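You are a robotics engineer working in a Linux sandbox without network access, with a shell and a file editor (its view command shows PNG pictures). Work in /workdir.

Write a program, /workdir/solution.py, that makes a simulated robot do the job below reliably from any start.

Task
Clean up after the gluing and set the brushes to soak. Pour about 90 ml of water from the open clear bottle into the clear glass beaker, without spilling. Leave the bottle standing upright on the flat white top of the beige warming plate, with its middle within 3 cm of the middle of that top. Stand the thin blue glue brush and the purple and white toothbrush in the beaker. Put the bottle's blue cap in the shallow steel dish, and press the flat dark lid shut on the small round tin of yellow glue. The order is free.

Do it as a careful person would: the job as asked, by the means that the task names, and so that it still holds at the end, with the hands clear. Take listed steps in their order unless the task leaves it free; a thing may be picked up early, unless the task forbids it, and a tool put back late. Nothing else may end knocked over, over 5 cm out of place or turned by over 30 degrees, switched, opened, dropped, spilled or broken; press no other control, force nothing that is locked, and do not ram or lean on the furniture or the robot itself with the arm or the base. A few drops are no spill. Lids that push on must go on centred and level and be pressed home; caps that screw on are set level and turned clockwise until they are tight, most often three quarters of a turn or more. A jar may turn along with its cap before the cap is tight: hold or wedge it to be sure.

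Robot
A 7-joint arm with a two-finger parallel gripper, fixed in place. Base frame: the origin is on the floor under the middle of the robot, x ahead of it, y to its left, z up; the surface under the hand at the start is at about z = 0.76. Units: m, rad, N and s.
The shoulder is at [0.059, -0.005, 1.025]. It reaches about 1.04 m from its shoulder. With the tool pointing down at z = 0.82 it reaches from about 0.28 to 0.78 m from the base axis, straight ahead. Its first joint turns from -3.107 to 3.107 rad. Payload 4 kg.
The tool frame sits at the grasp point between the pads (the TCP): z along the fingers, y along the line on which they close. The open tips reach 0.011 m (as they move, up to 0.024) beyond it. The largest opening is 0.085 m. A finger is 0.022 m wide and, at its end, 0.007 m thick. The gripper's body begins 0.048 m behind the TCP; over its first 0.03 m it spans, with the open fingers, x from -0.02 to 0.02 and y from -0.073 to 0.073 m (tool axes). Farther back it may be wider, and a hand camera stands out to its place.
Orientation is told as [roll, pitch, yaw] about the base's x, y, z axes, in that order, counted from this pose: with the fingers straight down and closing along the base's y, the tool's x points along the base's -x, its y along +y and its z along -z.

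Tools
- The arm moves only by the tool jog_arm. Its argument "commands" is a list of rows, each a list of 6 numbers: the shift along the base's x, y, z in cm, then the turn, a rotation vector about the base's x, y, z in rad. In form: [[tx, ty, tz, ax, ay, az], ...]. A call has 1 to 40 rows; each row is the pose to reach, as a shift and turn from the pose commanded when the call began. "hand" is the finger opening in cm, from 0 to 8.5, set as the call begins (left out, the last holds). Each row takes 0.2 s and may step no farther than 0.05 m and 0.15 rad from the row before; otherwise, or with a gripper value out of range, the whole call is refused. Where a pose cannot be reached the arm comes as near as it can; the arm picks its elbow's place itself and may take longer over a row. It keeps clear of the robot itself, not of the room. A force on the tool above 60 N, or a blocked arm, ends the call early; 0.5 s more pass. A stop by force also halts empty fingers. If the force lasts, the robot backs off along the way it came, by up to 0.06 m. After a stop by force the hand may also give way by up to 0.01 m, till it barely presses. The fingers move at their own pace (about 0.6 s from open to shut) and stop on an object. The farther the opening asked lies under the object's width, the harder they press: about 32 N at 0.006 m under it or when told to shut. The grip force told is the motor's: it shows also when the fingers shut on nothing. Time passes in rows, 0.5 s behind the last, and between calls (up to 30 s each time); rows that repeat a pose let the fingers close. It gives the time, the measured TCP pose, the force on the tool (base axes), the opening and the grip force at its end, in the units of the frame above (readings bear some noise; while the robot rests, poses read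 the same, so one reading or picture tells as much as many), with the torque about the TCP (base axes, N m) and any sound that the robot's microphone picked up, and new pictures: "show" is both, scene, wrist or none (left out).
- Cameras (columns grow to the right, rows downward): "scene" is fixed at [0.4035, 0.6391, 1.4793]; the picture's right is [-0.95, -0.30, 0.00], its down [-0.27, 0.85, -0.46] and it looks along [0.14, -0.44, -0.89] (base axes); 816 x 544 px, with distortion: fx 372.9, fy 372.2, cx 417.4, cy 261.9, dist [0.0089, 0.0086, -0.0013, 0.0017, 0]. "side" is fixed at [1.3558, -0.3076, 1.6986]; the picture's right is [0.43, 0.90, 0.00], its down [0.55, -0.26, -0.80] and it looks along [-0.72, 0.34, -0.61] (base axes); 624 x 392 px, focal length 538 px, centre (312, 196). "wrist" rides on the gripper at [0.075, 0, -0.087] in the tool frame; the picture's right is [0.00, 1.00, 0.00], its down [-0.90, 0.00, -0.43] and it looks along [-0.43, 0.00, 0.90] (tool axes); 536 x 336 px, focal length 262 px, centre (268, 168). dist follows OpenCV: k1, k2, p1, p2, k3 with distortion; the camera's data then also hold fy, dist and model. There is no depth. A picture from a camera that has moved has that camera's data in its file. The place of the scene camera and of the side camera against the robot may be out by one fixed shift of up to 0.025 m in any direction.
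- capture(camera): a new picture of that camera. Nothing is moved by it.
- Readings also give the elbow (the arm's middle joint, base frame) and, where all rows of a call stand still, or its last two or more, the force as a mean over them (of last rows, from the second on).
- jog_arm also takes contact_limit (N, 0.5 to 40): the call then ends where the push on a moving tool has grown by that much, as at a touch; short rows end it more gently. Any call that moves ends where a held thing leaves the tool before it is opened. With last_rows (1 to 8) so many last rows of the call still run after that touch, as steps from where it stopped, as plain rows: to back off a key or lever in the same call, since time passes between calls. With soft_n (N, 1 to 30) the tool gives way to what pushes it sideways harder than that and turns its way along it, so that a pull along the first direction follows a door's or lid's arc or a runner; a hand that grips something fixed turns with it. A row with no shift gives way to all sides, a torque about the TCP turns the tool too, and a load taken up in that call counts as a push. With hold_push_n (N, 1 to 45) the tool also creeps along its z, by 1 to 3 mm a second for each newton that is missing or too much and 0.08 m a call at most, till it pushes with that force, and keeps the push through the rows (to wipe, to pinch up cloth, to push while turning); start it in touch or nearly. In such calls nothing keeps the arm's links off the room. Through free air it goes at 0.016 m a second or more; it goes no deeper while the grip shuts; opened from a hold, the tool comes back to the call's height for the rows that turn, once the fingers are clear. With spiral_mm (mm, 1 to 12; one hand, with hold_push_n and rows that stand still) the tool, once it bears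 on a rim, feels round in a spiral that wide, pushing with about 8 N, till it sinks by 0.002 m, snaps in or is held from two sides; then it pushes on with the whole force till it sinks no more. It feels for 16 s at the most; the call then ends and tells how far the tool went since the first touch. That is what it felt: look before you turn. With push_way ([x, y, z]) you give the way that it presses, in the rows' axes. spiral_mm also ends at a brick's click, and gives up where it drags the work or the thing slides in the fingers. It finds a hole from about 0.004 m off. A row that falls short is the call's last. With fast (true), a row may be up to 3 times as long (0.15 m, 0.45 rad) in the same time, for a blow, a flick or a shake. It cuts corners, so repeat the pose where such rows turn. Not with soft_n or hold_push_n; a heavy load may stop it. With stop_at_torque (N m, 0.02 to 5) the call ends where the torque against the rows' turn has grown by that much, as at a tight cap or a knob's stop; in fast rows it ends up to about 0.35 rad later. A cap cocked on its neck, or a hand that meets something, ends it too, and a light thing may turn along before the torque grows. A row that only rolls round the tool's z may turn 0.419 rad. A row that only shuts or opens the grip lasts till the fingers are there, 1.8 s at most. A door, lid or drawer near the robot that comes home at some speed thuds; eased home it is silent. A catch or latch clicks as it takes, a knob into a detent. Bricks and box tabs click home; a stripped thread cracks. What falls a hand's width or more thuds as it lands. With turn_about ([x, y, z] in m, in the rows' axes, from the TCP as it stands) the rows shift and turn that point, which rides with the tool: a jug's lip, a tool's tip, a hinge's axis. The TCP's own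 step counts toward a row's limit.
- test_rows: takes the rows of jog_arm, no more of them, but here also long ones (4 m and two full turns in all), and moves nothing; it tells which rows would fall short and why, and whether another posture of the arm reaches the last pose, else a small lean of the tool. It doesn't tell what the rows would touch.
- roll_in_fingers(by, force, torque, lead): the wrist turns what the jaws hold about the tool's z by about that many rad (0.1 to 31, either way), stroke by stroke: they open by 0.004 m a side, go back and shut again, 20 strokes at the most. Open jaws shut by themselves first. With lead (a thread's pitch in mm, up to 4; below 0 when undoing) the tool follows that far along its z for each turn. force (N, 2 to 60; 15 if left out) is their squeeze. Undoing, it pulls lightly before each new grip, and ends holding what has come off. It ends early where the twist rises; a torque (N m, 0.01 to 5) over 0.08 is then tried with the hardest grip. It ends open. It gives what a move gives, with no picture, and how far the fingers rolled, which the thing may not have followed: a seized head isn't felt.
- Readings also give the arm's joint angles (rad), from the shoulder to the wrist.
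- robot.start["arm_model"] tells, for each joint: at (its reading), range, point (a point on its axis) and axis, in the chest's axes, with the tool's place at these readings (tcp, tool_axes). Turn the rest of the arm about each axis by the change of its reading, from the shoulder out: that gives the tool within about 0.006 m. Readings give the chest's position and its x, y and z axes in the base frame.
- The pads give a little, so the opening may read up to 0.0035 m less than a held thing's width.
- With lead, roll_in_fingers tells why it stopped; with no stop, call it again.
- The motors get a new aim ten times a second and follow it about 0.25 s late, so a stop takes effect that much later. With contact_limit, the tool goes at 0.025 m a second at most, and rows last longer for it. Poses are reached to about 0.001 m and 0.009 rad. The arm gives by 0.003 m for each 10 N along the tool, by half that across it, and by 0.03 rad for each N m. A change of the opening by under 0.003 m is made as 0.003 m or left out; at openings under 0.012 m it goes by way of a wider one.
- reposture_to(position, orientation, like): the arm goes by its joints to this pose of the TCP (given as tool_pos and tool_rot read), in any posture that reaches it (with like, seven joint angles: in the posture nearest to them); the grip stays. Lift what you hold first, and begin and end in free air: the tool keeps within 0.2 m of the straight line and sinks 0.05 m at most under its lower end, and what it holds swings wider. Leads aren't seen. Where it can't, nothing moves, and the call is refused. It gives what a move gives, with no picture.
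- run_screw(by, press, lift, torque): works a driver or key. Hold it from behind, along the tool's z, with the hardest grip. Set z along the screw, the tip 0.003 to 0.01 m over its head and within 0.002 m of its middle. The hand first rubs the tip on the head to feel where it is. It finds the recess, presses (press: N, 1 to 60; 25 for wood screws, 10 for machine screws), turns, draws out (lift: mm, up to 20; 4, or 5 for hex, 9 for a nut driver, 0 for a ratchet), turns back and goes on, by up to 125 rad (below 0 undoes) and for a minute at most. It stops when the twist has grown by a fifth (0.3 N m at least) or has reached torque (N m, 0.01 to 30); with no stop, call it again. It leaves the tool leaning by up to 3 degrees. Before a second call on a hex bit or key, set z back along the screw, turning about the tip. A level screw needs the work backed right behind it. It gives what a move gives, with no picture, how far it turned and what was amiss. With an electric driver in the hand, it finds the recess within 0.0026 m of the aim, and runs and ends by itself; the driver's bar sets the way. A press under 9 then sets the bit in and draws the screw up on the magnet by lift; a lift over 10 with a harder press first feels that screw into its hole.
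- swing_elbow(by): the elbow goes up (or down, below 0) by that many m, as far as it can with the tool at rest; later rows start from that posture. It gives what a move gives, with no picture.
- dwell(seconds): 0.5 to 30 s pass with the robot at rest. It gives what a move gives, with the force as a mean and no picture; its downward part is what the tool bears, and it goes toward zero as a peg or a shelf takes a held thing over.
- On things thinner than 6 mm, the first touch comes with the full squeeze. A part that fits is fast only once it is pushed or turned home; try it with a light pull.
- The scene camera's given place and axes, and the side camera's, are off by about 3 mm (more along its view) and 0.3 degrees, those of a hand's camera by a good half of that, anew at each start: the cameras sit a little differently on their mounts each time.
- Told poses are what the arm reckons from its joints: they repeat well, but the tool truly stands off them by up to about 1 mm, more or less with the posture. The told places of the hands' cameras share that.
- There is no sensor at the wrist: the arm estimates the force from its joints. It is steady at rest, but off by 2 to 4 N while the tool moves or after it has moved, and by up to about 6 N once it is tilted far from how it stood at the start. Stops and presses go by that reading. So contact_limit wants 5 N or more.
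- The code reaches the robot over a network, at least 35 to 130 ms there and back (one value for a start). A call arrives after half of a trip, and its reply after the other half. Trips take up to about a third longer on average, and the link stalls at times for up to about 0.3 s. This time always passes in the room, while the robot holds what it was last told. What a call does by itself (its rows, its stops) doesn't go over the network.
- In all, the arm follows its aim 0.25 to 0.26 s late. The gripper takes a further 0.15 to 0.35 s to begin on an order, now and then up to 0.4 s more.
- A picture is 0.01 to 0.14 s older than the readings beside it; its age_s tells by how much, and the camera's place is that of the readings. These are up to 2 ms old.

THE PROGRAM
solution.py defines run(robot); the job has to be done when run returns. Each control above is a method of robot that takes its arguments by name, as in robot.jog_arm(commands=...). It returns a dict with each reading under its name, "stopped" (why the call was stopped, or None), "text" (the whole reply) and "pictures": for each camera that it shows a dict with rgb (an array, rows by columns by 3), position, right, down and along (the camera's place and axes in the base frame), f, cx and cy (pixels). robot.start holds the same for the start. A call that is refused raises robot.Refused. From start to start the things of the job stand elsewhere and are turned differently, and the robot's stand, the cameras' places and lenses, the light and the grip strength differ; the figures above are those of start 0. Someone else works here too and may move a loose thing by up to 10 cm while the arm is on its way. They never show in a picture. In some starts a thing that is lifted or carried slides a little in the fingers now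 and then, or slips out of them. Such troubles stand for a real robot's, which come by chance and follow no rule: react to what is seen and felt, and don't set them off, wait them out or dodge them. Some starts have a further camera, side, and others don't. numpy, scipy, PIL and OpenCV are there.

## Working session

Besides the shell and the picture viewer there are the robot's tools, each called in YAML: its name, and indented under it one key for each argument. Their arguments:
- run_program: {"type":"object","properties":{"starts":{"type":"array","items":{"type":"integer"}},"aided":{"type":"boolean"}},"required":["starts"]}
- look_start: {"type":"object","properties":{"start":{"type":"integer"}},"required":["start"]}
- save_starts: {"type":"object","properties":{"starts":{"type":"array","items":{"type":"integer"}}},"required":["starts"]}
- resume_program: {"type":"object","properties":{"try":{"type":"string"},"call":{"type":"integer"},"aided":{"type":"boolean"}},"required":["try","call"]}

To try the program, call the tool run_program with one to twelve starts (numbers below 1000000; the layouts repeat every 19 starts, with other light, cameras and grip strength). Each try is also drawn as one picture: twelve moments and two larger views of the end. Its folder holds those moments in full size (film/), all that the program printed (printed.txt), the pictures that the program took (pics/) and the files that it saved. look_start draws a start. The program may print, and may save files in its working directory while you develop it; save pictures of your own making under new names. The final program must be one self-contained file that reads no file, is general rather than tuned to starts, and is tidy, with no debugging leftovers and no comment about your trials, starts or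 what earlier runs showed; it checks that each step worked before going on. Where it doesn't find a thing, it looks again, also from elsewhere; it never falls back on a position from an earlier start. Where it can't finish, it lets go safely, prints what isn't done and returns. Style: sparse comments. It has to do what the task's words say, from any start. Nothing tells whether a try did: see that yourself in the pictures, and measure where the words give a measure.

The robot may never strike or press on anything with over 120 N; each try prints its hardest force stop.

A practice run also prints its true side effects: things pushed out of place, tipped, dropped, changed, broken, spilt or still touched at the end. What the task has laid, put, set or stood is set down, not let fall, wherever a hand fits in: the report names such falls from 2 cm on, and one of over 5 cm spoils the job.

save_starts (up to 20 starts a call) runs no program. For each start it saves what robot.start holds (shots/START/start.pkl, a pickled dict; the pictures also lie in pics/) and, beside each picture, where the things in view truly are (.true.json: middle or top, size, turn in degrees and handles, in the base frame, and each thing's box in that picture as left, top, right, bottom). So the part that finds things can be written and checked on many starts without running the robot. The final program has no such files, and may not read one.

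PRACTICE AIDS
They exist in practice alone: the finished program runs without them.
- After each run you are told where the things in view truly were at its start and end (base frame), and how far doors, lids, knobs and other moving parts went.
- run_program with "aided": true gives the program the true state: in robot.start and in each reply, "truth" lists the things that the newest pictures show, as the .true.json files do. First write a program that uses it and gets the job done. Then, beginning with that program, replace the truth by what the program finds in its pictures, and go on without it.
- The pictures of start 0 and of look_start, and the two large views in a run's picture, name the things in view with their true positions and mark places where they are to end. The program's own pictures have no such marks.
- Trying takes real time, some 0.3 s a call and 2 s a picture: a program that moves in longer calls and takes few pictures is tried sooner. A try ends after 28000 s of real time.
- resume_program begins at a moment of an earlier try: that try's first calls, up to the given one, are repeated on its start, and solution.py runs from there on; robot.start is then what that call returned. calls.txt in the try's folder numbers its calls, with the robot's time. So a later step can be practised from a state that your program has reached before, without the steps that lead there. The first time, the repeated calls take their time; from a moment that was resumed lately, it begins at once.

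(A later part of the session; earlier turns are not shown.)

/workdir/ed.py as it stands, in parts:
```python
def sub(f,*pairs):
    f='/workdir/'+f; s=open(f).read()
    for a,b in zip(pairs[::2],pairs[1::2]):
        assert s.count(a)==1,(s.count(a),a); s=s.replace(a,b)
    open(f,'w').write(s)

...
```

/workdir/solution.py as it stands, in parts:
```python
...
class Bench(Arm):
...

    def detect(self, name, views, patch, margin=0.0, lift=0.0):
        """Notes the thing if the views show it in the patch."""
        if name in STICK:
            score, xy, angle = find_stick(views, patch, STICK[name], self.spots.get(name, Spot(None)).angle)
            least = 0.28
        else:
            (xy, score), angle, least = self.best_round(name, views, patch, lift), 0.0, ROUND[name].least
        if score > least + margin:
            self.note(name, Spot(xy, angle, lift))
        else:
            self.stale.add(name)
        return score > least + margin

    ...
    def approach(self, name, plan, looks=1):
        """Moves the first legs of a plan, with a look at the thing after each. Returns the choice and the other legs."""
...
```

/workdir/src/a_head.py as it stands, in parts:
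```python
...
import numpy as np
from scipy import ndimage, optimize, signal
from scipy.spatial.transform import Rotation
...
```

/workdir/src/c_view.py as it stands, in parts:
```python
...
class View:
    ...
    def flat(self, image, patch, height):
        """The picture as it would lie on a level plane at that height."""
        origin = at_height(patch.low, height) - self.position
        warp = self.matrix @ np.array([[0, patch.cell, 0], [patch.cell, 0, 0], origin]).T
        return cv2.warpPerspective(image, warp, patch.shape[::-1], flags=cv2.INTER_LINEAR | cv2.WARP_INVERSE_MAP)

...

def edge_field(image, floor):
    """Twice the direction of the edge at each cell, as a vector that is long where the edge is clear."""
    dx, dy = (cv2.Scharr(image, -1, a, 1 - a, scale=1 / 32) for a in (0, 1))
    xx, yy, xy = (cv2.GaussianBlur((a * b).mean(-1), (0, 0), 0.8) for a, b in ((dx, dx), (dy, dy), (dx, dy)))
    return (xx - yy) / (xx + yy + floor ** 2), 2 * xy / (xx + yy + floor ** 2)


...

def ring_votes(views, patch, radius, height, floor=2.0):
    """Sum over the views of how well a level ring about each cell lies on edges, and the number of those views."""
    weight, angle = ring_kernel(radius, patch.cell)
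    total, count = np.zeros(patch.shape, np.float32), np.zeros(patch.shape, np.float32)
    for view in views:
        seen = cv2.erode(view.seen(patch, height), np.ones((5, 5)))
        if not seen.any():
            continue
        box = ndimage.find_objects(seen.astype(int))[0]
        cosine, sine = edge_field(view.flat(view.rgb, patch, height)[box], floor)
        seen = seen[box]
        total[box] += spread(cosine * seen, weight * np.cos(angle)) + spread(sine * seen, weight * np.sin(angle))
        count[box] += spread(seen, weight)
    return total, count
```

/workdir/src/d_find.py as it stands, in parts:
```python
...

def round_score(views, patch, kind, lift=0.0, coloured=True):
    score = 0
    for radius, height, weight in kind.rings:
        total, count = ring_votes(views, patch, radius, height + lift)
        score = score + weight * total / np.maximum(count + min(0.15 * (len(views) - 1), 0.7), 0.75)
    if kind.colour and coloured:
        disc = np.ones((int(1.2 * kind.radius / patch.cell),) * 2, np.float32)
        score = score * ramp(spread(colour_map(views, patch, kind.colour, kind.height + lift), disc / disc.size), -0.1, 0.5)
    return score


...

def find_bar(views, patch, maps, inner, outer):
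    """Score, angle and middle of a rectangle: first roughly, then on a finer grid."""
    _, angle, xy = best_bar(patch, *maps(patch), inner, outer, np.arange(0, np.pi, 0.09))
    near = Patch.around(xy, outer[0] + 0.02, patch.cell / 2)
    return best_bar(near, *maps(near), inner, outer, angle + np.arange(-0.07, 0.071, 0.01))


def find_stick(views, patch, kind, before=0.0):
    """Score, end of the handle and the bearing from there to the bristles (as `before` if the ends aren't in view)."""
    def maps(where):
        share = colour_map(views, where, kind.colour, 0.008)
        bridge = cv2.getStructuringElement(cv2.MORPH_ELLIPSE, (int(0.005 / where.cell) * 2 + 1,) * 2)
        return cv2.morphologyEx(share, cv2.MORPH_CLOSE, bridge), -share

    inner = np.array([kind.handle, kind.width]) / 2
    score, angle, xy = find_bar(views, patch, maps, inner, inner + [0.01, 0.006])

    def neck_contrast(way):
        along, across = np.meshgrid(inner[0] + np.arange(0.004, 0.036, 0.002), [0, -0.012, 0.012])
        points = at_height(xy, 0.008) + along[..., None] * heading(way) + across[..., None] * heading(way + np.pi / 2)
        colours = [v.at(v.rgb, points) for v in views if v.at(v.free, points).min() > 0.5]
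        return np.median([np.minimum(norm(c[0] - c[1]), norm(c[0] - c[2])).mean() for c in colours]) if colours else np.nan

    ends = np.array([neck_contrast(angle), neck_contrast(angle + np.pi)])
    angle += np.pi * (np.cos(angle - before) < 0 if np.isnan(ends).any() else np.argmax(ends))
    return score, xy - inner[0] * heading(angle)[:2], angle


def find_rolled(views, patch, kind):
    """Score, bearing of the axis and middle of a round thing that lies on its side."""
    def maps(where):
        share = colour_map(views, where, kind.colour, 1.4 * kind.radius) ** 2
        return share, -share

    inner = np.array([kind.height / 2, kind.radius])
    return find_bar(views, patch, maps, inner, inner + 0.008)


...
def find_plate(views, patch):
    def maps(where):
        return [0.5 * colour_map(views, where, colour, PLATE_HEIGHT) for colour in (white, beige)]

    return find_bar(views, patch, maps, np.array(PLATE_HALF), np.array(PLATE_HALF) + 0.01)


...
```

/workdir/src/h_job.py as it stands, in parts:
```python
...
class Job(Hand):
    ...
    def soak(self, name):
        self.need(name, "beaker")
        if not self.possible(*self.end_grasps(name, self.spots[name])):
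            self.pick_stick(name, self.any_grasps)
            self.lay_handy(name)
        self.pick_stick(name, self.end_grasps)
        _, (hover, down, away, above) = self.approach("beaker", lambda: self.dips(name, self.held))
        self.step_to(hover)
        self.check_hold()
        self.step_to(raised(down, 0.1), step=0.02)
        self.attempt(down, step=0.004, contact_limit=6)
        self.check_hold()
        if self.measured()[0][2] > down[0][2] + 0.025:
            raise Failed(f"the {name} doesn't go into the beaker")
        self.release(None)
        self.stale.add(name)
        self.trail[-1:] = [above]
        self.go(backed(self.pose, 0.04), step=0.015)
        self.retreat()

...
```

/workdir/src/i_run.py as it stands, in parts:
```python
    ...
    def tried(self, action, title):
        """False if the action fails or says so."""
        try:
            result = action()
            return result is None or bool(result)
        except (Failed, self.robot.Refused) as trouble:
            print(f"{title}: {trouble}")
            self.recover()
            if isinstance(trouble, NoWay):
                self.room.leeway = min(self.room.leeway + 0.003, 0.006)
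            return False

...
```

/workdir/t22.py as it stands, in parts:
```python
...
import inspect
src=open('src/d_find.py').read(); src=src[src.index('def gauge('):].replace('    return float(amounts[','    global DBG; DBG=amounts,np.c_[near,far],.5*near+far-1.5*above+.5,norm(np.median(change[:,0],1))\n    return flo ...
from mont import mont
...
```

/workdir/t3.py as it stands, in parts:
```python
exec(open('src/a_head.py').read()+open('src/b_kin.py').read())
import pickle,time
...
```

```bash
cd /workdir && cat > /tmp/e4.py <<'EOF'
from ed import *
sub('src/a_head.py','from scipy import ndimage, optimize, signal','from scipy import ndimage, optimize')
sub('src/c_view.py','def ring_votes(views, patch, radius, height, floor=2.0):','def ring_votes(views, patch, radius, height):',
 'edge_field(view.flat(view.rgb, patch, height)[box], floor)','edge_field(view.flat(view.rgb, patch, height)[box])',
 'def edge_field(image, floor):','def edge_field(image, floor=2.0):')
sub('src/d_find.py','lift=0.0, coloured=True):','lift=0.0):','if kind.colour and coloured:','if kind.colour:',
 'def find_bar(views, patch, maps, inner, outer):','def find_bar(patch, maps, inner, outer):',
 'find_bar(views, patch, maps, inner, inner + [0.01, 0.006])','find_bar(patch, maps, inner, inner + [0.01, 0.006])',
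 'find_bar(views, patch, maps, inner, inner + 0.008)','find_bar(patch, maps, inner, inner + 0.008)',
 'find_bar(views, patch, maps, np.array','find_bar(patch, maps, np.array')
sub('src/h_job.py','_, (hover, down, away, above) = self.approach("beaker"','_, (hover, down, _, above) = self.approach("beaker"')
sub('src/i_run.py','except (Failed, self.robot.Refused) as trouble:','except (Failed, ValueError, self.robot.Refused) as trouble:')
EOF
PYTHONPATH=. python3 /tmp/e4.py; ./build.sh src/[a-z]_*.py; python3 unused.py; cp solution.py bak/solution_025.py; rm -rf bak/src_025; cp -r src bak/src_025; cat cl.py; cat cv.py
```

```text
built
unused local yellow {'r'}
unused def run
1764 lines; longest 132
"""views of a clean run, with the tool pose rebuilt from the camera's data"""
from lib import *
import json
from cv import pics
def clean(run,start,gap=lambda n:0.068):
    out={}
    for n,f in pics(run,start).items():
        j=json.load(open(f[:-3]+'json')); j['rgb']=cv2.imread(f)[:,:,::-1].copy()
        A=np.array([j['right'],j['down'],j['along']]); u,_,vt=np.linalg.svd(A.T@CAMERA_AXES); R=u@vt
        out[n]=(j,(np.array(j['position'])-R@CAMERA_AT,R))
    first=[n for n in out][:20]
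    m=mount_error([View(*out[n],.085) for n in first])
    return {n:View(*out[n],.085 if n in first else gap(n),m) for n in out}
"""cv.py RUN START cols scale call... : pictures of a clean run by call number"""
import sys,cv2,glob,json
from mont import mont
def pics(run,start):
    d=f'runs/{run}_start{start}'
    calls=[int(l.split()[0]) for l in open(d+'/calls.txt') if 'capture' in l]
    return dict(zip(calls,sorted(glob.glob(d+'/pics/*_wrist.png'))[1:]))
if __name__=='__main__':
    P=pics(*sys.argv[1:3]); ims=[]; sc=float(sys.argv[4])
    for n in map(int,sys.argv[5:]):
        im=cv2.resize(cv2.imread(P[n]),None,fx=sc,fy=sc,interpolation=cv2.INTER_CUBIC); cv2.putText(im,str(n),(5,20),0,0.6,(0,255,255),1); ims.append(im)
    cv2.imwrite('v/s.jpg',mont(ims,int(sys.argv[3])),[1,93])
```

run_program:
  starts: [70000,70001,70002,70003,70004,70005,70006,70007,70008,70009,70010,70011]

```text
start 70000: the program ran to its end; ended at 593 s after 294 calls; force stops 0; side effects: none; picture: runs/025_start70000/film.png
truly, at the start (base frame, m): rinse bottle middle [0.321, 0.047, 0.828], turned -15.0 degrees; lab beaker middle [0.27, 0.392, 0.807], turned -90.0 degrees; warming plate top [0.497, -0.08, 0.834], turned -90.0 degrees; glue brush middle [0.664, 0.204, 0.766], turned -52.0 degrees; toothbrush middle [0.299, 0.495, 0.765], turned 17.0 degrees; cap middle [0.43, 0.47, 0.773], turned -90.0 degrees; screw dish middle [0.329, 0.259, 0.774], turned -54.0 degrees; tin of ultraviolet glue middle [0.721, 0.338, 0.77], turned -163.0 degrees; cell charger plug middle [0.218, 0.15, 0.865], turned 90.0 degrees; cell charger cord middle [0.303, 0.132, 0.775]; glue tin lid middle [0.45, 0.24, 0.764], turned -90.0 degrees; warming plate plug middle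 [0.218, -0.05, 0.865], turned 90.0 degrees; alcohol dish middle [0.56, 0.43, 0.844], slid to -0.0 (shut 0.0, open 0.007); tool pot middle [0.555, 0.238, 0.809], turned -90.0 degrees; cell charger middle [0.497, 0.12, 0.774], turned 90.0 degrees
truly, at the end (base frame, m): rinse bottle middle [0.499, -0.078, 0.902], turned -90.0 degrees; lab beaker middle [0.27, 0.392, 0.807], turned -90.0 degrees; warming plate top [0.497, -0.08, 0.834], turned -90.0 degrees; glue brush middle [0.262, 0.399, 0.826], turned -16.0 degrees; toothbrush middle [0.246, 0.386, 0.847], turned -8.0 degrees; cap middle [0.329, 0.259, 0.782], turned 74.0 degrees; screw dish middle [0.329, 0.259, 0.774], turned -54.0 degrees; tin of ultraviolet glue middle [0.723, 0.334, 0.77], turned -164.0 degrees; cell charger plug middle [0.218, 0.15, 0.865], turned 90.0 degrees; cell charger cord middle [0.303, 0.132, 0.775]; black wiping cloth middle [0.345, 0.602, 0.772], its own corners [[0.283, 0.63, 0.764], [0.294, 0.579, 0.782], [0.388, 0.569, 0.791], [0.41, 0.593, 0.76]], 36% lying open; alcohol dish middle [0.56, 0.43, 0.844], slid to -0.0 (shut 0.0, open 0.007)
truly, parts that move: alcohol dish slides from 0 (shut) to 7 (open) mm: -0 at the start, -0 to -0 on the way, -0 at the end; cell charger key slides from 0 (shut) to 2 (open) mm: -0 at the start, -0 to -0 on the way, -0 at the end; warming plate dial turns from -90 (shut) to 90 (open) degrees: -90 at the start, -90 to -90 on the way, -90 at the end; ultraviolet box lid turns from 0 (shut) to 100 (open) degrees: -0 at the start, -0 to -0 on the way, -0 at the end; screen cleaner spray trigger turns from 0 (shut) to 20 (open) degrees: -0 at the start, -0 to -0 on the way, -0 at the end; warming plate key slides from 0 (shut) to 2 (open)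 mm: -0 at the start, -0 to -0 on the way, -0 at the end; ultraviolet lamp box key slides from 0 (shut) to 2 (open) mm: -0 at the start, -0 to -0 on the way, -0 at the end
The job is done.

start 70001: the program ran to its end; ended at 561 s after 285 calls; force stops 0; side effects: none; picture: runs/025_start70001/film.png
truly, at the start (base frame, m): rinse bottle middle [0.264, 0.294, 0.828], turned 59.0 degrees; lab beaker middle [0.253, 0.394, 0.807], turned 179.0 degrees; warming plate top [0.497, -0.03, 0.834], turned -90.0 degrees; glue brush middle [0.475, 0.57, 0.766], turned -88.0 degrees; toothbrush middle [0.269, 0.552, 0.765], turned -144.0 degrees; cap middle [0.43, 0.52, 0.773], turned -90.0 degrees; screw dish middle [0.385, 0.4, 0.774], turned -90.0 degrees; tin of ultraviolet glue middle [0.643, 0.516, 0.77], turned -144.0 degrees; cell charger plug middle [0.218, 0.2, 0.865], turned 90.0 degrees; cell charger cord middle [0.303, 0.182, 0.775]; warming plate plug middle [0.218, 0.0, 0.865], turned 90.0 degrees; glue tin lid middle [0.45, 0.29, 0.764], turned -90.0 degrees
truly, at the end (base frame, m): rinse bottle middle [0.498, -0.028, 0.902], turned -30.0 degrees; lab beaker middle [0.253, 0.394, 0.807], turned 179.0 degrees; warming plate top [0.497, -0.03, 0.834], turned -90.0 degrees; glue brush middle [0.246, 0.399, 0.824], turned -21.0 degrees; toothbrush middle [0.226, 0.388, 0.848], turned -15.0 degrees; cap middle [0.386, 0.399, 0.782], turned 46.0 degrees; screw dish middle [0.385, 0.4, 0.774], turned -90.0 degrees; tin of ultraviolet glue middle [0.64, 0.519, 0.77], turned -142.0 degrees; cell charger plug middle [0.218, 0.2, 0.865], turned 90.0 degrees; cell charger cord middle [0.303, 0.182, 0.775]; warming plate plug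 middle [0.218, 0.0, 0.865], turned 90.0 degrees
truly, parts that move: cell charger key slides from 0 (shut) to 2 (open) mm: -0 at the start, -0 to -0 on the way, -0 at the end; alcohol dish slides from 0 (shut) to 7 (open) mm: -0 at the start, -0 to -0 on the way, -0 at the end; warming plate key slides from 0 (shut) to 2 (open) mm: -0 at the start, -0 to -0 on the way, -0 at the end; warming plate dial turns from -90 (shut) to 90 (open) degrees: -90 at the start, -90 to -90 on the way, -90 at the end; ultraviolet box lid turns from 0 (shut) to 100 (open) degrees: -0 at the start, -0 to -0 on the way, -0 at the end; ultraviolet lamp box key slides from 0 (shut) to 2 (open) mm: -0 at the start, -0 to -0 on the way, -0 at the end; screen cleaner spray trigger turns from 0 (shut) to 20 (open) degrees: -0 at the start, -0 to -0 on the way, -0 at the end
The job is done.

start 70002: the program ran to its end; ended at 627 s after 297 calls; force stops 0; side effects: none; picture: runs/025_start70002/film.png
truly, at the start (base frame, m): rinse bottle middle [0.452, 0.37, 0.828], turned -175.0 degrees; lab beaker middle [0.219, 0.595, 0.807], turned -72.0 degrees; warming plate top [0.497, -0.08, 0.834], turned -90.0 degrees; glue brush middle [0.64, 0.461, 0.766], turned -103.0 degrees; toothbrush middle [0.286, 0.479, 0.765], turned 5.0 degrees; cap middle [0.43, 0.47, 0.773], turned -90.0 degrees; screw dish middle [0.344, 0.362, 0.774], turned 173.0 degrees; tin of ultraviolet glue middle [0.658, 0.191, 0.77], turned -89.0 degrees; cell charger plug middle [0.218, 0.15, 0.865], turned 90.0 degrees; alcohol dish middle [0.56, 0.43, 0.844], slid to -0.0 (shut 0.0, open 0.007); glue tin lid middle [0.45, 0.24, 0.764], turned -90.0 degrees; cell charger cord middle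 [0.303, 0.132, 0.775]; tool pot middle [0.555, 0.238, 0.809], turned -90.0 degrees; alcohol dispenser middle [0.56, 0.43, 0.797], turned -90.0 degrees; black wiping cloth middle [0.345, 0.602, 0.772], its own corners [[0.283, 0.63, 0.764], [0.294, 0.579, 0.782], [0.388, 0.569, 0.791], [0.41, 0.593, 0.76]], 36% lying open; cell charger middle [0.497, 0.12, 0.774], turned 90.0 degrees
truly, at the end (base frame, m): rinse bottle middle [0.498, -0.081, 0.902], turned 110.0 degrees; lab beaker middle [0.219, 0.595, 0.807], turned -72.0 degrees; warming plate top [0.497, -0.08, 0.834], turned -90.0 degrees; glue brush middle [0.226, 0.594, 0.825], turned 169.0 degrees; toothbrush middle [0.239, 0.579, 0.847], turned 169.0 degrees; cap middle [0.343, 0.361, 0.782], turned 75.0 degrees; screw dish middle [0.344, 0.362, 0.774], turned 173.0 degrees; tin of ultraviolet glue middle [0.654, 0.192, 0.77], turned -90.0 degrees; black wiping cloth middle [0.345, 0.602, 0.772], its own corners [[0.283, 0.63, 0.764], [0.294, 0.579, 0.782], [0.388, 0.569, 0.791], [0.41, 0.593, 0.76]], 36% lying open; teal screwdriver middle [0.349, 0.805, 0.768], turned 13.0 degrees
truly, parts that move: alcohol dish slides from 0 (shut) to 7 (open) mm: -0 at the start, -0 to -0 on the way, -0 at the end; cell charger key slides from 0 (shut) to 2 (open) mm: -0 at the start, -0 to -0 on the way, -0 at the end; warming plate key slides from 0 (shut) to 2 (open) mm: -0 at the start, -0 to -0 on the way, -0 at the end; warming plate dial turns from -90 (shut) to 90 (open) degrees: -90 at the start, -90 to -90 on the way, -90 at the end; ultraviolet box lid turns from 0 (shut) to 100 (open) degrees: -0 at the start, -0 to -0 on the way, -0 at the end; ultraviolet lamp box key slides from 0 (shut) to 2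 (open) mm: -0 at the start, -0 to -0 on the way, -0 at the end; screen cleaner spray trigger turns from 0 (shut) to 20 (open) degrees: -0 at the start, -0 to -0 on the way, -0 at the end
The job is done.

start 70003: the program ran to its end; ended at 502 s after 281 calls; force stops 0; side effects: none; picture: runs/025_start70003/film.png
truly, at the start (base frame, m): rinse bottle middle [0.303, -0.398, 0.828], turned -129.0 degrees; lab beaker middle [0.271, -0.188, 0.807], turned -107.0 degrees; warming plate top [0.547, -0.53, 0.834], turned -90.0 degrees; glue brush middle [0.589, -0.134, 0.766], turned -17.0 degrees; toothbrush middle [0.34, 0.04, 0.765], turned 0.0 degrees; cap middle [0.48, 0.02, 0.773], turned -90.0 degrees; screw dish middle [0.435, -0.1, 0.774], turned -90.0 degrees; tin of ultraviolet glue middle [0.771, 0.025, 0.77], turned -119.0 degrees; cell charger plug middle [0.268, -0.3, 0.865], turned 90.0 degrees; alcohol dish middle [0.61, -0.02, 0.844], slid to -0.0 (shut 0.0, open 0.007); glue tin lid middle [0.5, -0.21, 0.764], turned -90.0 degrees; tool pot middle [0.605, -0.212, 0.809], turned -90.0 degrees; alcohol dispenser middle [0.61, -0.02, 0.797], turned -90.0 degrees; cell charger cord middle [0.353, -0.318, 0.775]; cell charger key middle [0.598, -0.297, 0.786], slid to -0.0 (shut 0.0, open 0.002); cell charger middle [0.547, -0.33, 0.774], turned 90.0 degrees
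truly, at the end (base frame, m): rinse bottle middle [0.547, -0.528, 0.902], turned -7.0 degrees; lab beaker middle [0.271, -0.188, 0.807], turned -107.0 degrees; warming plate top [0.547, -0.53, 0.834], turned -90.0 degrees; glue brush middle [0.264, -0.192, 0.825], turned 37.0 degrees; toothbrush middle [0.259, -0.213, 0.848], turned 37.0 degrees; cap middle [0.436, -0.1, 0.782], turned 135.0 degrees; screw dish middle [0.435, -0.1, 0.774], turned -90.0 degrees; tin of ultraviolet glue middle [0.775, 0.021, 0.77], turned -120.0 degrees; cell charger plug middle [0.268, -0.3, 0.865], turned 90.0 degrees; cell charger cord middle [0.353, -0.318, 0.775]; black wiping cloth middle [0.395, 0.152, 0.772], its own corners [[0.333, 0.18, 0.764], [0.344, 0.129, 0.782], [0.438, 0.119, 0.791], [0.46, 0.143, 0.76]], 36% lying open; warming plate plug middle [0.268, -0.5, 0.865], turned 90.0 degrees; alcohol dish middle [0.61, -0.02, 0.844], slid to -0.0 (shut 0.0, open 0.007)
truly, parts that move: alcohol dish slides from 0 (shut) to 7 (open) mm: -0 at the start, -0 to -0 on the way, -0 at the end; cell charger key slides from 0 (shut) to 2 (open) mm: -0 at the start, -0 to -0 on the way, -0 at the end; flex cable end turns from -100 (shut) to 100 (open) degrees: -0 at the start, -0 to -0 on the way, -0 at the end; warming plate key slides from 0 (shut) to 2 (open) mm: -0 at the start, -0 to -0 on the way, -0 at the end; warming plate dial turns from -90 (shut) to 90 (open) degrees: -90 at the start, -90 to -90 on the way, -90 at the end; screen cleaner spray trigger turns from 0 (shut) to 20 (open) degrees: -0 at the start, -0 to -0 on the way, -0 at the end; ultraviolet box lid turns from 0 (shut) to 100 (open) degrees: -0 at the start, -0 to -0 on the way, -0 at the end
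The job is done.

start 70004: the program ran to its end; ended at 486 s after 266 calls; force stops 0; side effects: none; picture: runs/025_start70004/film.png
truly, at the start (base frame, m): rinse bottle middle [0.385, -0.215, 0.828], turned -118.0 degrees; lab beaker middle [0.295, 0.12, 0.807], turned -135.0 degrees; warming plate top [0.547, -0.33, 0.834], turned -90.0 degrees; glue brush middle [0.595, 0.1, 0.766], turned 13.0 degrees; toothbrush middle [0.339, 0.266, 0.765], turned -4.0 degrees; cap middle [0.48, 0.22, 0.773], turned -90.0 degrees; screw dish middle [0.435, 0.1, 0.774], turned -90.0 degrees; tin of ultraviolet glue middle [0.815, 0.188, 0.77], turned -60.0 degrees; cell charger plug middle [0.268, -0.1, 0.865], turned 90.0 degrees; alcohol dish middle [0.61, 0.18, 0.844], slid to -0.0 (shut 0.0, open 0.007); glue tin lid middle [0.5, -0.01, 0.764], turned -90.0 degrees; cell charger cord middle [0.353, -0.118, 0.775]; tool pot middle [0.605, -0.012, 0.809], turned -90.0 degrees; alcohol dispenser middle [0.61, 0.18, 0.797], turned -90.0 degrees
truly, at the end (base frame, m): rinse bottle middle [0.545, -0.331, 0.902], turned -97.0 degrees; lab beaker middle [0.295, 0.12, 0.807], turned -135.0 degrees; warming plate top [0.547, -0.33, 0.834], turned -90.0 degrees; glue brush middle [0.293, 0.127, 0.825], turned -48.0 degrees; toothbrush middle [0.272, 0.13, 0.847], turned -48.0 degrees; cap middle [0.434, 0.102, 0.782], turned 105.0 degrees; screw dish middle [0.435, 0.1, 0.774], turned -90.0 degrees; tin of ultraviolet glue middle [0.817, 0.184, 0.77], turned -59.0 degrees; cell charger plug middle [0.268, -0.1, 0.865], turned 90.0 degrees; black wiping cloth middle [0.395, 0.352, 0.772], its own corners [[0.333, 0.38, 0.764], [0.344,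 0.329, 0.782], [0.438, 0.319, 0.791], [0.46, 0.343, 0.76]], 36% lying open; alcohol dish middle [0.61, 0.18, 0.844], slid to -0.0 (shut 0.0, open 0.007); cell charger cord middle [0.353, -0.118, 0.775]; alcohol dispenser middle [0.61, 0.18, 0.797], turned -90.0 degrees
truly, parts that move: alcohol dish slides from 0 (shut) to 7 (open) mm: -0 at the start, -0 to -0 on the way, -0 at the end; cell charger key slides from 0 (shut) to 2 (open) mm: -0 at the start, -0 to -0 on the way, -0 at the end; warming plate dial turns from -90 (shut) to 90 (open) degrees: -90 at the start, -90 to -90 on the way, -90 at the end; ultraviolet box lid turns from 0 (shut) to 100 (open) degrees: -0 at the start, -0 to -0 on the way, -0 at the end; flex cable end turns from -100 (shut) to 100 (open) degrees: -0 at the start, -0 to -0 on the way, -0 at the end; screen cleaner spray trigger turns from 0 (shut) to 20 (open) degrees: -0 at the start, -0 to -0 on the way, -0 at the end; warming plate key slides from 0 (shut) to 2 (open) mm: -0 at the start, -0 to -0 on the way, -0 at the end; ultraviolet lamp box key slides from 0 (shut) to 2 (open) mm: -0 at the start, -0 to -0 on the way, -0 at the end
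The job is done.

start 70005: the program ran to its end; ended at 620 s after 303 calls; force stops 0; side effects: none; picture: runs/025_start70005/film.png
truly, at the start (base frame, m): rinse bottle middle [0.326, 0.062, 0.828], turned -62.0 degrees; lab beaker middle [0.33, 0.221, 0.807], turned -178.0 degrees; warming plate top [0.597, -0.28, 0.834], turned -90.0 degrees; glue brush middle [0.765, 0.251, 0.766], turned -132.0 degrees; toothbrush middle [0.39, 0.29, 0.765], turned 0.0 degrees; cap middle [0.53, 0.27, 0.773], turned -90.0 degrees; screw dish middle [0.443, 0.049, 0.774], turned 9.0 degrees; tin of ultraviolet glue middle [0.766, -0.011, 0.77], turned 38.0 degrees; cell charger plug middle [0.318, -0.05, 0.865], turned 90.0 degrees
truly, at the end (base frame, m): rinse bottle middle [0.597, -0.281, 0.902], turned -1.0 degrees; lab beaker middle [0.33, 0.221, 0.807], turned -178.0 degrees; warming plate top [0.597, -0.28, 0.834], turned -90.0 degrees; glue brush middle [0.321, 0.224, 0.825], turned -54.0 degrees; toothbrush middle [0.322, 0.245, 0.847], turned -54.0 degrees; cap middle [0.443, 0.049, 0.782], turned 150.0 degrees; screw dish middle [0.443, 0.049, 0.774], turned 9.0 degrees; tin of ultraviolet glue middle [0.77, -0.007, 0.77], turned 37.0 degrees; cell charger plug middle [0.318, -0.05, 0.865], turned 90.0 degrees; black wiping cloth middle [0.445, 0.402, 0.772], its own corners [[0.383, 0.43, 0.764], [0.394, 0.379, 0.782], [0.488, 0.369, 0.791], [0.51, 0.393, 0.76]], 36% lying open; cell charger cord middle [0.403, -0.069, 0.775]
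truly, parts that move: alcohol dish slides from 0 (shut) to 7 (open) mm: -0 at the start, -0 to -0 on the way, -0 at the end; cell charger key slides from 0 (shut) to 2 (open) mm: -0 at the start, -0 to -0 on the way, -0 at the end; ultraviolet box lid turns from 0 (shut) to 100 (open) degrees: -0 at the start, -0 to -0 on the way, -0 at the end; warming plate dial turns from -90 (shut) to 90 (open) degrees: -90 at the start, -90 to -90 on the way, -90 at the end; warming plate key slides from 0 (shut) to 2 (open) mm: -0 at the start, -0 to -0 on the way, -0 at the end; screen cleaner spray trigger turns from 0 (shut) to 20 (open) degrees: -0 at the start, -0 to -0 on the way, -0 at the end; ultraviolet lamp box key slides from 0 (shut) to 2 (open) mm: -0 at the start, -0 to -0 on the way, -0 at the end
The job is done.

start 70006: the program ran to its end; ended at 511 s after 276 calls; force stops 0; side effects: none; picture: runs/025_start70006/film.png
truly, at the start (base frame, m): rinse bottle middle [0.306, 0.19, 0.828], turned 71.0 degrees; lab beaker middle [0.269, 0.357, 0.807], turned -60.0 degrees; warming plate top [0.547, -0.13, 0.834], turned -90.0 degrees; glue brush middle [0.584, 0.278, 0.766], turned 0.0 degrees; toothbrush middle [0.34, 0.44, 0.765], turned 0.0 degrees; cap middle [0.48, 0.42, 0.773], turned -90.0 degrees; screw dish middle [0.394, 0.312, 0.774], turned -105.0 degrees; tin of ultraviolet glue middle [0.76, 0.137, 0.77], turned -55.0 degrees; warming plate plug middle [0.268, -0.1, 0.865], turned 90.0 degrees; warming plate middle [0.547, -0.13, 0.797], turned 90.0 degrees; warming plate cord middle [0.358, -0.119, 0.774]; cell charger plug middle [0.268, 0.1, 0.865], turned 90.0 degrees; warming plate dial middle [0.62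, -0.108, 0.791], turned to -90.0 degrees (shut -90.0, open 90.0); cell charger cord middle [0.353, 0.082, 0.775]; cell charger middle [0.547, 0.07, 0.774], turned 90.0 degrees; ultraviolet lamp box plug middle [0.268, -0.37, 0.865], turned 90.0 degrees
truly, at the end (base frame, m): rinse bottle middle [0.548, -0.129, 0.902], turned -75.0 degrees; lab beaker middle [0.269, 0.357, 0.807], turned -60.0 degrees; warming plate top [0.547, -0.13, 0.834], turned -90.0 degrees; glue brush middle [0.26, 0.365, 0.827], turned -20.0 degrees; toothbrush middle [0.247, 0.353, 0.847], turned -11.0 degrees; cap middle [0.395, 0.312, 0.782], turned -166.0 degrees; screw dish middle [0.394, 0.312, 0.774], turned -105.0 degrees; tin of ultraviolet glue middle [0.759, 0.133, 0.77], turned -54.0 degrees; cell charger plug middle [0.268, 0.1, 0.865], turned 90.0 degrees; cell charger cord middle [0.353, 0.082, 0.775]; black wiping cloth middle [0.395, 0.552, 0.772], its own corners [[0.333, 0.58, 0.764], [0.344, 0.529, 0.782], [0.438, 0.519, 0.791], [0.46, 0.543, 0.76]], 36% lying open
truly, parts that move: warming plate dial turns from -90 (shut) to 90 (open) degrees: -90 at the start, -90 to -90 on the way, -90 at the end; alcohol dish slides from 0 (shut) to 7 (open) mm: -0 at the start, -0 to -0 on the way, -0 at the end; cell charger key slides from 0 (shut) to 2 (open) mm: -0 at the start, -0 to -0 on the way, -0 at the end; ultraviolet box lid turns from 0 (shut) to 100 (open) degrees: -0 at the start, -0 to -0 on the way, -0 at the end; screen cleaner spray trigger turns from 0 (shut) to 20 (open) degrees: -0 at the start, -0 to -0 on the way, -0 at the end; warming plate key slides from 0 (shut) to 2 (open) mm: -0 at the start, -0 to -0 on the way, -0 at the end; ultraviolet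 lamp box key slides from 0 (shut) to 2 (open) mm: -0 at the start, -0 to -0 on the way, -0 at the end
The job is done.

start 70007: the program ran to its end; ended at 577 s after 284 calls; force stops 0; side effects: none; picture: runs/025_start70007/film.png
truly, at the start (base frame, m): rinse bottle middle [0.345, 0.227, 0.828], turned -66.0 degrees; lab beaker middle [0.235, 0.368, 0.807], turned 164.0 degrees; warming plate top [0.497, -0.08, 0.834], turned -90.0 degrees; glue brush middle [0.631, 0.4, 0.766], turned -103.0 degrees; toothbrush middle [0.287, 0.499, 0.765], turned -177.0 degrees; cap middle [0.43, 0.47, 0.773], turned -90.0 degrees; screw dish middle [0.365, 0.381, 0.774], turned -94.0 degrees; tin of ultraviolet glue middle [0.725, 0.298, 0.77], turned 72.0 degrees; warming plate plug middle [0.218, -0.05, 0.865], turned 90.0 degrees; warming plate middle [0.497, -0.08, 0.797], turned 90.0 degrees; cell charger plug middle [0.218, 0.15, 0.865], turned 90.0 degrees; warming plate cord middle [0.308, -0.069, 0.774]; warming plate key middle [0.564, -0.002, 0.793], slid to -0.0 (shut 0.0, open 0.002); warming plate dial middle [0.57, -0.058, 0.791], turned to -90.0 degrees (shut -90.0, open 90.0); ultraviolet lamp box plug middle [0.218, -0.32, 0.865], turned 90.0 degrees; cell charger cord middle [0.303, 0.132, 0.775]
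truly, at the end (base frame, m): rinse bottle middle [0.496, -0.078, 0.902], turned -155.0 degrees; lab beaker middle [0.235, 0.368, 0.807], turned 164.0 degrees; warming plate top [0.497, -0.08, 0.834], turned -90.0 degrees; glue brush middle [0.228, 0.375, 0.825], turned -21.0 degrees; toothbrush middle [0.208, 0.367, 0.847], turned -20.0 degrees; cap middle [0.366, 0.38, 0.782], turned 75.0 degrees; screw dish middle [0.365, 0.381, 0.774], turned -94.0 degrees; tin of ultraviolet glue middle [0.729, 0.298, 0.77], turned 70.0 degrees; cell charger plug middle [0.218, 0.15, 0.865], turned 90.0 degrees; cell charger cord middle [0.303, 0.132, 0.775]; warming plate plug middle [0.218, -0.05, 0.865], turned 90.0 degrees; black wiping cloth middle [0.345, 0.603, 0.772], its own corners [[0.283, 0.63, 0.764], [0.294, 0.579, 0.782], [0.388, 0.569, 0.791], [0.41, 0.593, 0.76]], 36% lying open
truly, parts that move: warming plate key slides from 0 (shut) to 2 (open) mm: -0 at the start, -0 to -0 on the way, -0 at the end; warming plate dial turns from -90 (shut) to 90 (open) degrees: -90 at the start, -90 to -90 on the way, -90 at the end; alcohol dish slides from 0 (shut) to 7 (open) mm: -0 at the start, -0 to -0 on the way, -0 at the end; cell charger key slides from 0 (shut) to 2 (open) mm: -0 at the start, -0 to -0 on the way, -0 at the end; ultraviolet box lid turns from 0 (shut) to 100 (open) degrees: -0 at the start, -0 to -0 on the way, -0 at the end; ultraviolet lamp box key slides from 0 (shut) to 2 (open) mm: -0 at the start, -0 to -0 on the way, -0 at the end; screen cleaner spray trigger turns from 0 (shut) to 20 (open) degrees: -0 at the start, -0 to -0 on the way, -0 at the end
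The job is done.

start 70008: the program ran to its end; ended at 540 s after 301 calls; force stops 0; side effects: none; picture: runs/025_start70008/film.png
truly, at the start (base frame, m): rinse bottle middle [0.225, 0.214, 0.828], turned -115.0 degrees; lab beaker middle [0.254, 0.345, 0.807], turned 69.0 degrees; warming plate top [0.497, -0.13, 0.834], turned -90.0 degrees; glue brush middle [0.546, 0.294, 0.766], turned -13.0 degrees; toothbrush middle [0.29, 0.44, 0.765], turned 0.0 degrees; cap middle [0.43, 0.42, 0.773], turned -90.0 degrees; screw dish middle [0.385, 0.3, 0.774], turned -90.0 degrees; tin of ultraviolet glue middle [0.659, 0.194, 0.77], turned 85.0 degrees; cell charger plug middle [0.218, 0.1, 0.865], turned 90.0 degrees; alcohol dish middle [0.56, 0.38, 0.844], slid to -0.0 (shut 0.0, open 0.007); glue tin lid middle [0.45, 0.19, 0.764], turned -90.0 degrees; black wiping cloth middle [0.345, 0.552, 0.772], its own corners [[0.283, 0.58, 0.764], [0.294, 0.529, 0.782], [0.388, 0.519, 0.791], [0.41, 0.543, 0.76]], 36% lying open; alcohol dispenser middle [0.56, 0.38, 0.797], turned -90.0 degrees; tool pot middle [0.555, 0.188, 0.809], turned -90.0 degrees; cell charger cord middle [0.303, 0.082, 0.775]
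truly, at the end (base frame, m): rinse bottle middle [0.497, -0.131, 0.902], turned 90.0 degrees; lab beaker middle [0.254, 0.345, 0.807], turned 69.0 degrees; warming plate top [0.497, -0.13, 0.834], turned -90.0 degrees; glue brush middle [0.249, 0.354, 0.824], turned -11.0 degrees; toothbrush middle [0.231, 0.343, 0.847], turned -12.0 degrees; cap middle [0.386, 0.301, 0.782], turned -150.0 degrees; screw dish middle [0.385, 0.3, 0.774], turned -90.0 degrees; tin of ultraviolet glue middle [0.662, 0.191, 0.77], turned 85.0 degrees; cell charger plug middle [0.218, 0.1, 0.865], turned 90.0 degrees; black wiping cloth middle [0.345, 0.552, 0.772], its own corners [[0.283, 0.58, 0.764], [0.294, 0.529, 0.782], [0.388, 0.519, 0.791], [0.41, 0.543, 0.76]], 36% lying open; cell charger cord middle [0.303, 0.082, 0.775]; alcohol dish middle [0.56, 0.38, 0.844], slid to -0.0 (shut 0.0, open 0.007)
truly, parts that move: alcohol dish slides from 0 (shut) to 7 (open) mm: -0 at the start, -0 to -0 on the way, -0 at the end; cell charger key slides from 0 (shut) to 2 (open) mm: -0 at the start, -0 to -0 on the way, -0 at the end; warming plate dial turns from -90 (shut) to 90 (open) degrees: -90 at the start, -90 to -90 on the way, -90 at the end; ultraviolet box lid turns from 0 (shut) to 100 (open) degrees: -0 at the start, -0 to -0 on the way, -0 at the end; ultraviolet lamp box key slides from 0 (shut) to 2 (open) mm: -0 at the start, -0 to -0 on the way, -0 at the end; screen cleaner spray trigger turns from 0 (shut) to 20 (open) degrees: -0 at the start, -0 to -0 on the way, -0 at the end; warming plate key slides from 0 (shut) to 2 (open) mm: -0 at the start, -0 to -0 on the way, -0 at the end
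shut the tin: the arm was stopped on its way
The job is done.

start 70009: the program ran to its end; ended at 527 s after 280 calls; force stops 0; side effects: none; picture: runs/025_start70009/film.png
truly, at the start (base frame, m): rinse bottle middle [0.294, 0.208, 0.828], turned 48.0 degrees; lab beaker middle [0.293, 0.346, 0.807], turned -147.0 degrees; warming plate top [0.547, -0.13, 0.834], turned -90.0 degrees; glue brush middle [0.679, 0.373, 0.766], turned -89.0 degrees; toothbrush middle [0.351, 0.471, 0.765], turned -9.0 degrees; cap middle [0.48, 0.42, 0.773], turned -90.0 degrees; screw dish middle [0.439, 0.318, 0.774], turned -82.0 degrees; tin of ultraviolet glue middle [0.801, 0.138, 0.77], turned 84.0 degrees; cell charger plug middle [0.268, 0.1, 0.865], turned 90.0 degrees; cell charger cord middle [0.353, 0.082, 0.775]
truly, at the end (base frame, m): rinse bottle middle [0.545, -0.13, 0.902], turned 136.0 degrees; lab beaker middle [0.293, 0.346, 0.807], turned -147.0 degrees; warming plate top [0.547, -0.13, 0.834], turned -90.0 degrees; glue brush middle [0.287, 0.35, 0.825], turned -32.0 degrees; toothbrush middle [0.31, 0.329, 0.847], turned 160.0 degrees; cap middle [0.439, 0.318, 0.782], turned -30.0 degrees; screw dish middle [0.439, 0.318, 0.774], turned -82.0 degrees; tin of ultraviolet glue middle [0.801, 0.134, 0.77], turned 84.0 degrees; cell charger plug middle [0.268, 0.1, 0.865], turned 90.0 degrees; black wiping cloth middle [0.395, 0.552, 0.772], its own corners [[0.333, 0.58, 0.764], [0.344, 0.529, 0.782], [0.438, 0.519, 0.791], [0.46, 0.543, 0.76]], 36% lying open; cell charger cord middle [0.353, 0.082, 0.775]
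truly, parts that move: alcohol dish slides from 0 (shut) to 7 (open) mm: -0 at the start, -0 to -0 on the way, -0 at the end; cell charger key slides from 0 (shut) to 2 (open) mm: -0 at the start, -0 to -0 on the way, -0 at the end; warming plate key slides from 0 (shut) to 2 (open) mm: -0 at the start, -0 to -0 on the way, -0 at the end; warming plate dial turns from -90 (shut) to 90 (open) degrees: -90 at the start, -90 to -90 on the way, -90 at the end; ultraviolet box lid turns from 0 (shut) to 100 (open) degrees: -0 at the start, -0 to -0 on the way, -0 at the end; ultraviolet lamp box key slides from 0 (shut) to 2 (open) mm: -0 at the start, -0 to -0 on the way, -0 at the end; screen cleaner spray trigger turns from 0 (shut) to 20 (open) degrees: -0 at the start, -0 to -0 on the way, -0 at the end
The job is done.

start 70010: the program ran to its end; ended at 942 s after 588 calls; force stops 0; side effects: rinse bottle was dropped, not set down; picture: runs/025_start70010/film.png
truly, at the start (base frame, m): rinse bottle middle [0.345, -0.004, 0.828], turned -102.0 degrees; lab beaker middle [0.273, 0.325, 0.807], turned 81.0 degrees; warming plate top [0.547, -0.33, 0.834], turned -90.0 degrees; glue brush middle [0.53, 0.121, 0.766], turned -84.0 degrees; toothbrush middle [0.34, 0.24, 0.765], turned 0.0 degrees; cap middle [0.48, 0.22, 0.773], turned -90.0 degrees; screw dish middle [0.348, 0.146, 0.774], turned 92.0 degrees; tin of ultraviolet glue middle [0.796, 0.219, 0.77], turned 61.0 degrees; black wiping cloth middle [0.395, 0.352, 0.772], its own corners [[0.333, 0.38, 0.764], [0.344, 0.329, 0.782], [0.438, 0.319, 0.791], [0.46, 0.343, 0.76]], 36% lying open
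truly, at the end (base frame, m): rinse bottle middle [0.8, -0.546, 0.828], turned -25.0 degrees; lab beaker middle [0.273, 0.325, 0.807], turned 81.0 degrees; warming plate top [0.547, -0.33, 0.834], turned -90.0 degrees; glue brush middle [0.268, 0.332, 0.824], turned -22.0 degrees; toothbrush middle [0.248, 0.326, 0.848], turned -22.0 degrees; cap middle [0.347, 0.146, 0.782], turned -75.0 degrees; screw dish middle [0.348, 0.146, 0.774], turned 92.0 degrees; tin of ultraviolet glue middle [0.8, 0.216, 0.77], turned 62.0 degrees; black wiping cloth middle [0.395, 0.352, 0.772], its own corners [[0.333, 0.38, 0.764], [0.344, 0.329, 0.782], [0.438, 0.319, 0.791], [0.46, 0.343, 0.76]], 36% lying open; teal screwdriver middle [0.399, 0.555, 0.768], turned 13.0 degrees
truly, parts that move: alcohol dish slides from 0 (shut) to 7 (open) mm: -0 at the start, -0 to -0 on the way, -0 at the end; cell charger key slides from 0 (shut) to 2 (open) mm: -0 at the start, -0 to -0 on the way, -0 at the end; warming plate dial turns from -90 (shut) to 90 (open) degrees: -90 at the start, -90 to -90 on the way, -90 at the end; ultraviolet box lid turns from 0 (shut) to 100 (open) degrees: -0 at the start, -0 to -0 on the way, -0 at the end; flex cable end turns from -100 (shut) to 100 (open) degrees: -0 at the start, -0 to -0 on the way, -0 at the end; warming plate key slides from 0 (shut) to 2 (open) mm: -0 at the start, -0 to -0 on the way, -0 at the end; ultraviolet lamp box key slides from 0 (shut) to 2 (open) mm: -0 at the start, -0 to -0 on the way, -0 at the end; screen cleaner spray trigger turns from 0 (shut) to 20 (open) degrees: -0 at the start, -0 to -0 on the way, -0 at the end
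park the bottle: the bottle is nowhere to be seen
park the bottle: the bottle is nowhere to be seen
park the bottle: the bottle is nowhere to be seen
park the bottle: the bottle is nowhere to be seen
Not done: park the bottle

start 70011: the program ran to its end; ended at 533 s after 284 calls; force stops 0; side effects: none; picture: runs/025_start70011/film.png
truly, at the start (base frame, m): rinse bottle middle [0.333, 0.265, 0.828], turned 54.0 degrees; lab beaker middle [0.249, 0.466, 0.807], turned 63.0 degrees; warming plate top [0.497, -0.03, 0.834], turned -90.0 degrees; glue brush middle [0.498, 0.446, 0.766], turned -98.0 degrees; toothbrush middle [0.29, 0.54, 0.765], turned 0.0 degrees; cap middle [0.43, 0.52, 0.773], turned -90.0 degrees; screw dish middle [0.397, 0.411, 0.774], turned -4.0 degrees; tin of ultraviolet glue middle [0.747, 0.441, 0.77], turned -9.0 degrees; cell charger plug middle [0.218, 0.2, 0.865], turned 90.0 degrees; cell charger middle [0.497, 0.17, 0.774], turned 90.0 degrees; warming plate plug middle [0.218, 0.0, 0.865], turned 90.0 degrees; warming plate middle [0.497, -0.03, 0.797], turned 90.0 degrees; cell charger key middle [0.548, 0.203, 0.786], slid to -0.0 (shut 0.0, open 0.002); warming plate dial middle [0.57, -0.008, 0.791], turned to -90.0 degrees (shut -90.0, open 90.0); tool pot middle [0.555, 0.288, 0.809], turned -90.0 degrees; cell charger cord middle [0.303, 0.182, 0.775]
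truly, at the end (base frame, m): rinse bottle middle [0.499, -0.029, 0.902], turned -9.0 degrees; lab beaker middle [0.249, 0.466, 0.807], turned 63.0 degrees; warming plate top [0.497, -0.03, 0.834], turned -90.0 degrees; glue brush middle [0.258, 0.472, 0.825], turned 172.0 degrees; toothbrush middle [0.272, 0.457, 0.847], turned 172.0 degrees; cap middle [0.397, 0.41, 0.782], turned -60.0 degrees; screw dish middle [0.397, 0.411, 0.774], turned -4.0 degrees; tin of ultraviolet glue middle [0.751, 0.438, 0.77], turned -8.0 degrees; cell charger plug middle [0.218, 0.2, 0.865], turned 90.0 degrees; cell charger cord middle [0.303, 0.182, 0.775]; black wiping cloth middle [0.345, 0.652, 0.772], its own corners [[0.283, 0.68, 0.764], [0.294, 0.629, 0.782], [0.388, 0.619, 0.791], [0.41, 0.643, 0.76]], 36% lying open; alcohol dish middle [0.56, 0.48, 0.844], slid to -0.0 (shut 0.0, open 0.007)
truly, parts that move: cell charger key slides from 0 (shut) to 2 (open) mm: -0 at the start, -0 to -0 on the way, -0 at the end; warming plate dial turns from -90 (shut) to 90 (open) degrees: -90 at the start, -90 to -90 on the way, -90 at the end; alcohol dish slides from 0 (shut) to 7 (open) mm: -0 at the start, -0 to -0 on the way, -0 at the end; ultraviolet box lid turns from 0 (shut) to 100 (open) degrees: -0 at the start, -0 to -0 on the way, -0 at the end; screen cleaner spray trigger turns from 0 (shut) to 20 (open) degrees: -0 at the start, -0 to -0 on the way, -0 at the end; warming plate key slides from 0 (shut) to 2 (open) mm: -0 at the start, -0 to -0 on the way, -0 at the end; ultraviolet lamp box key slides from 0 (shut) to 2 (open) mm: -0 at the start, -0 to -0 on the way, -0 at the end
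The job is done.
```

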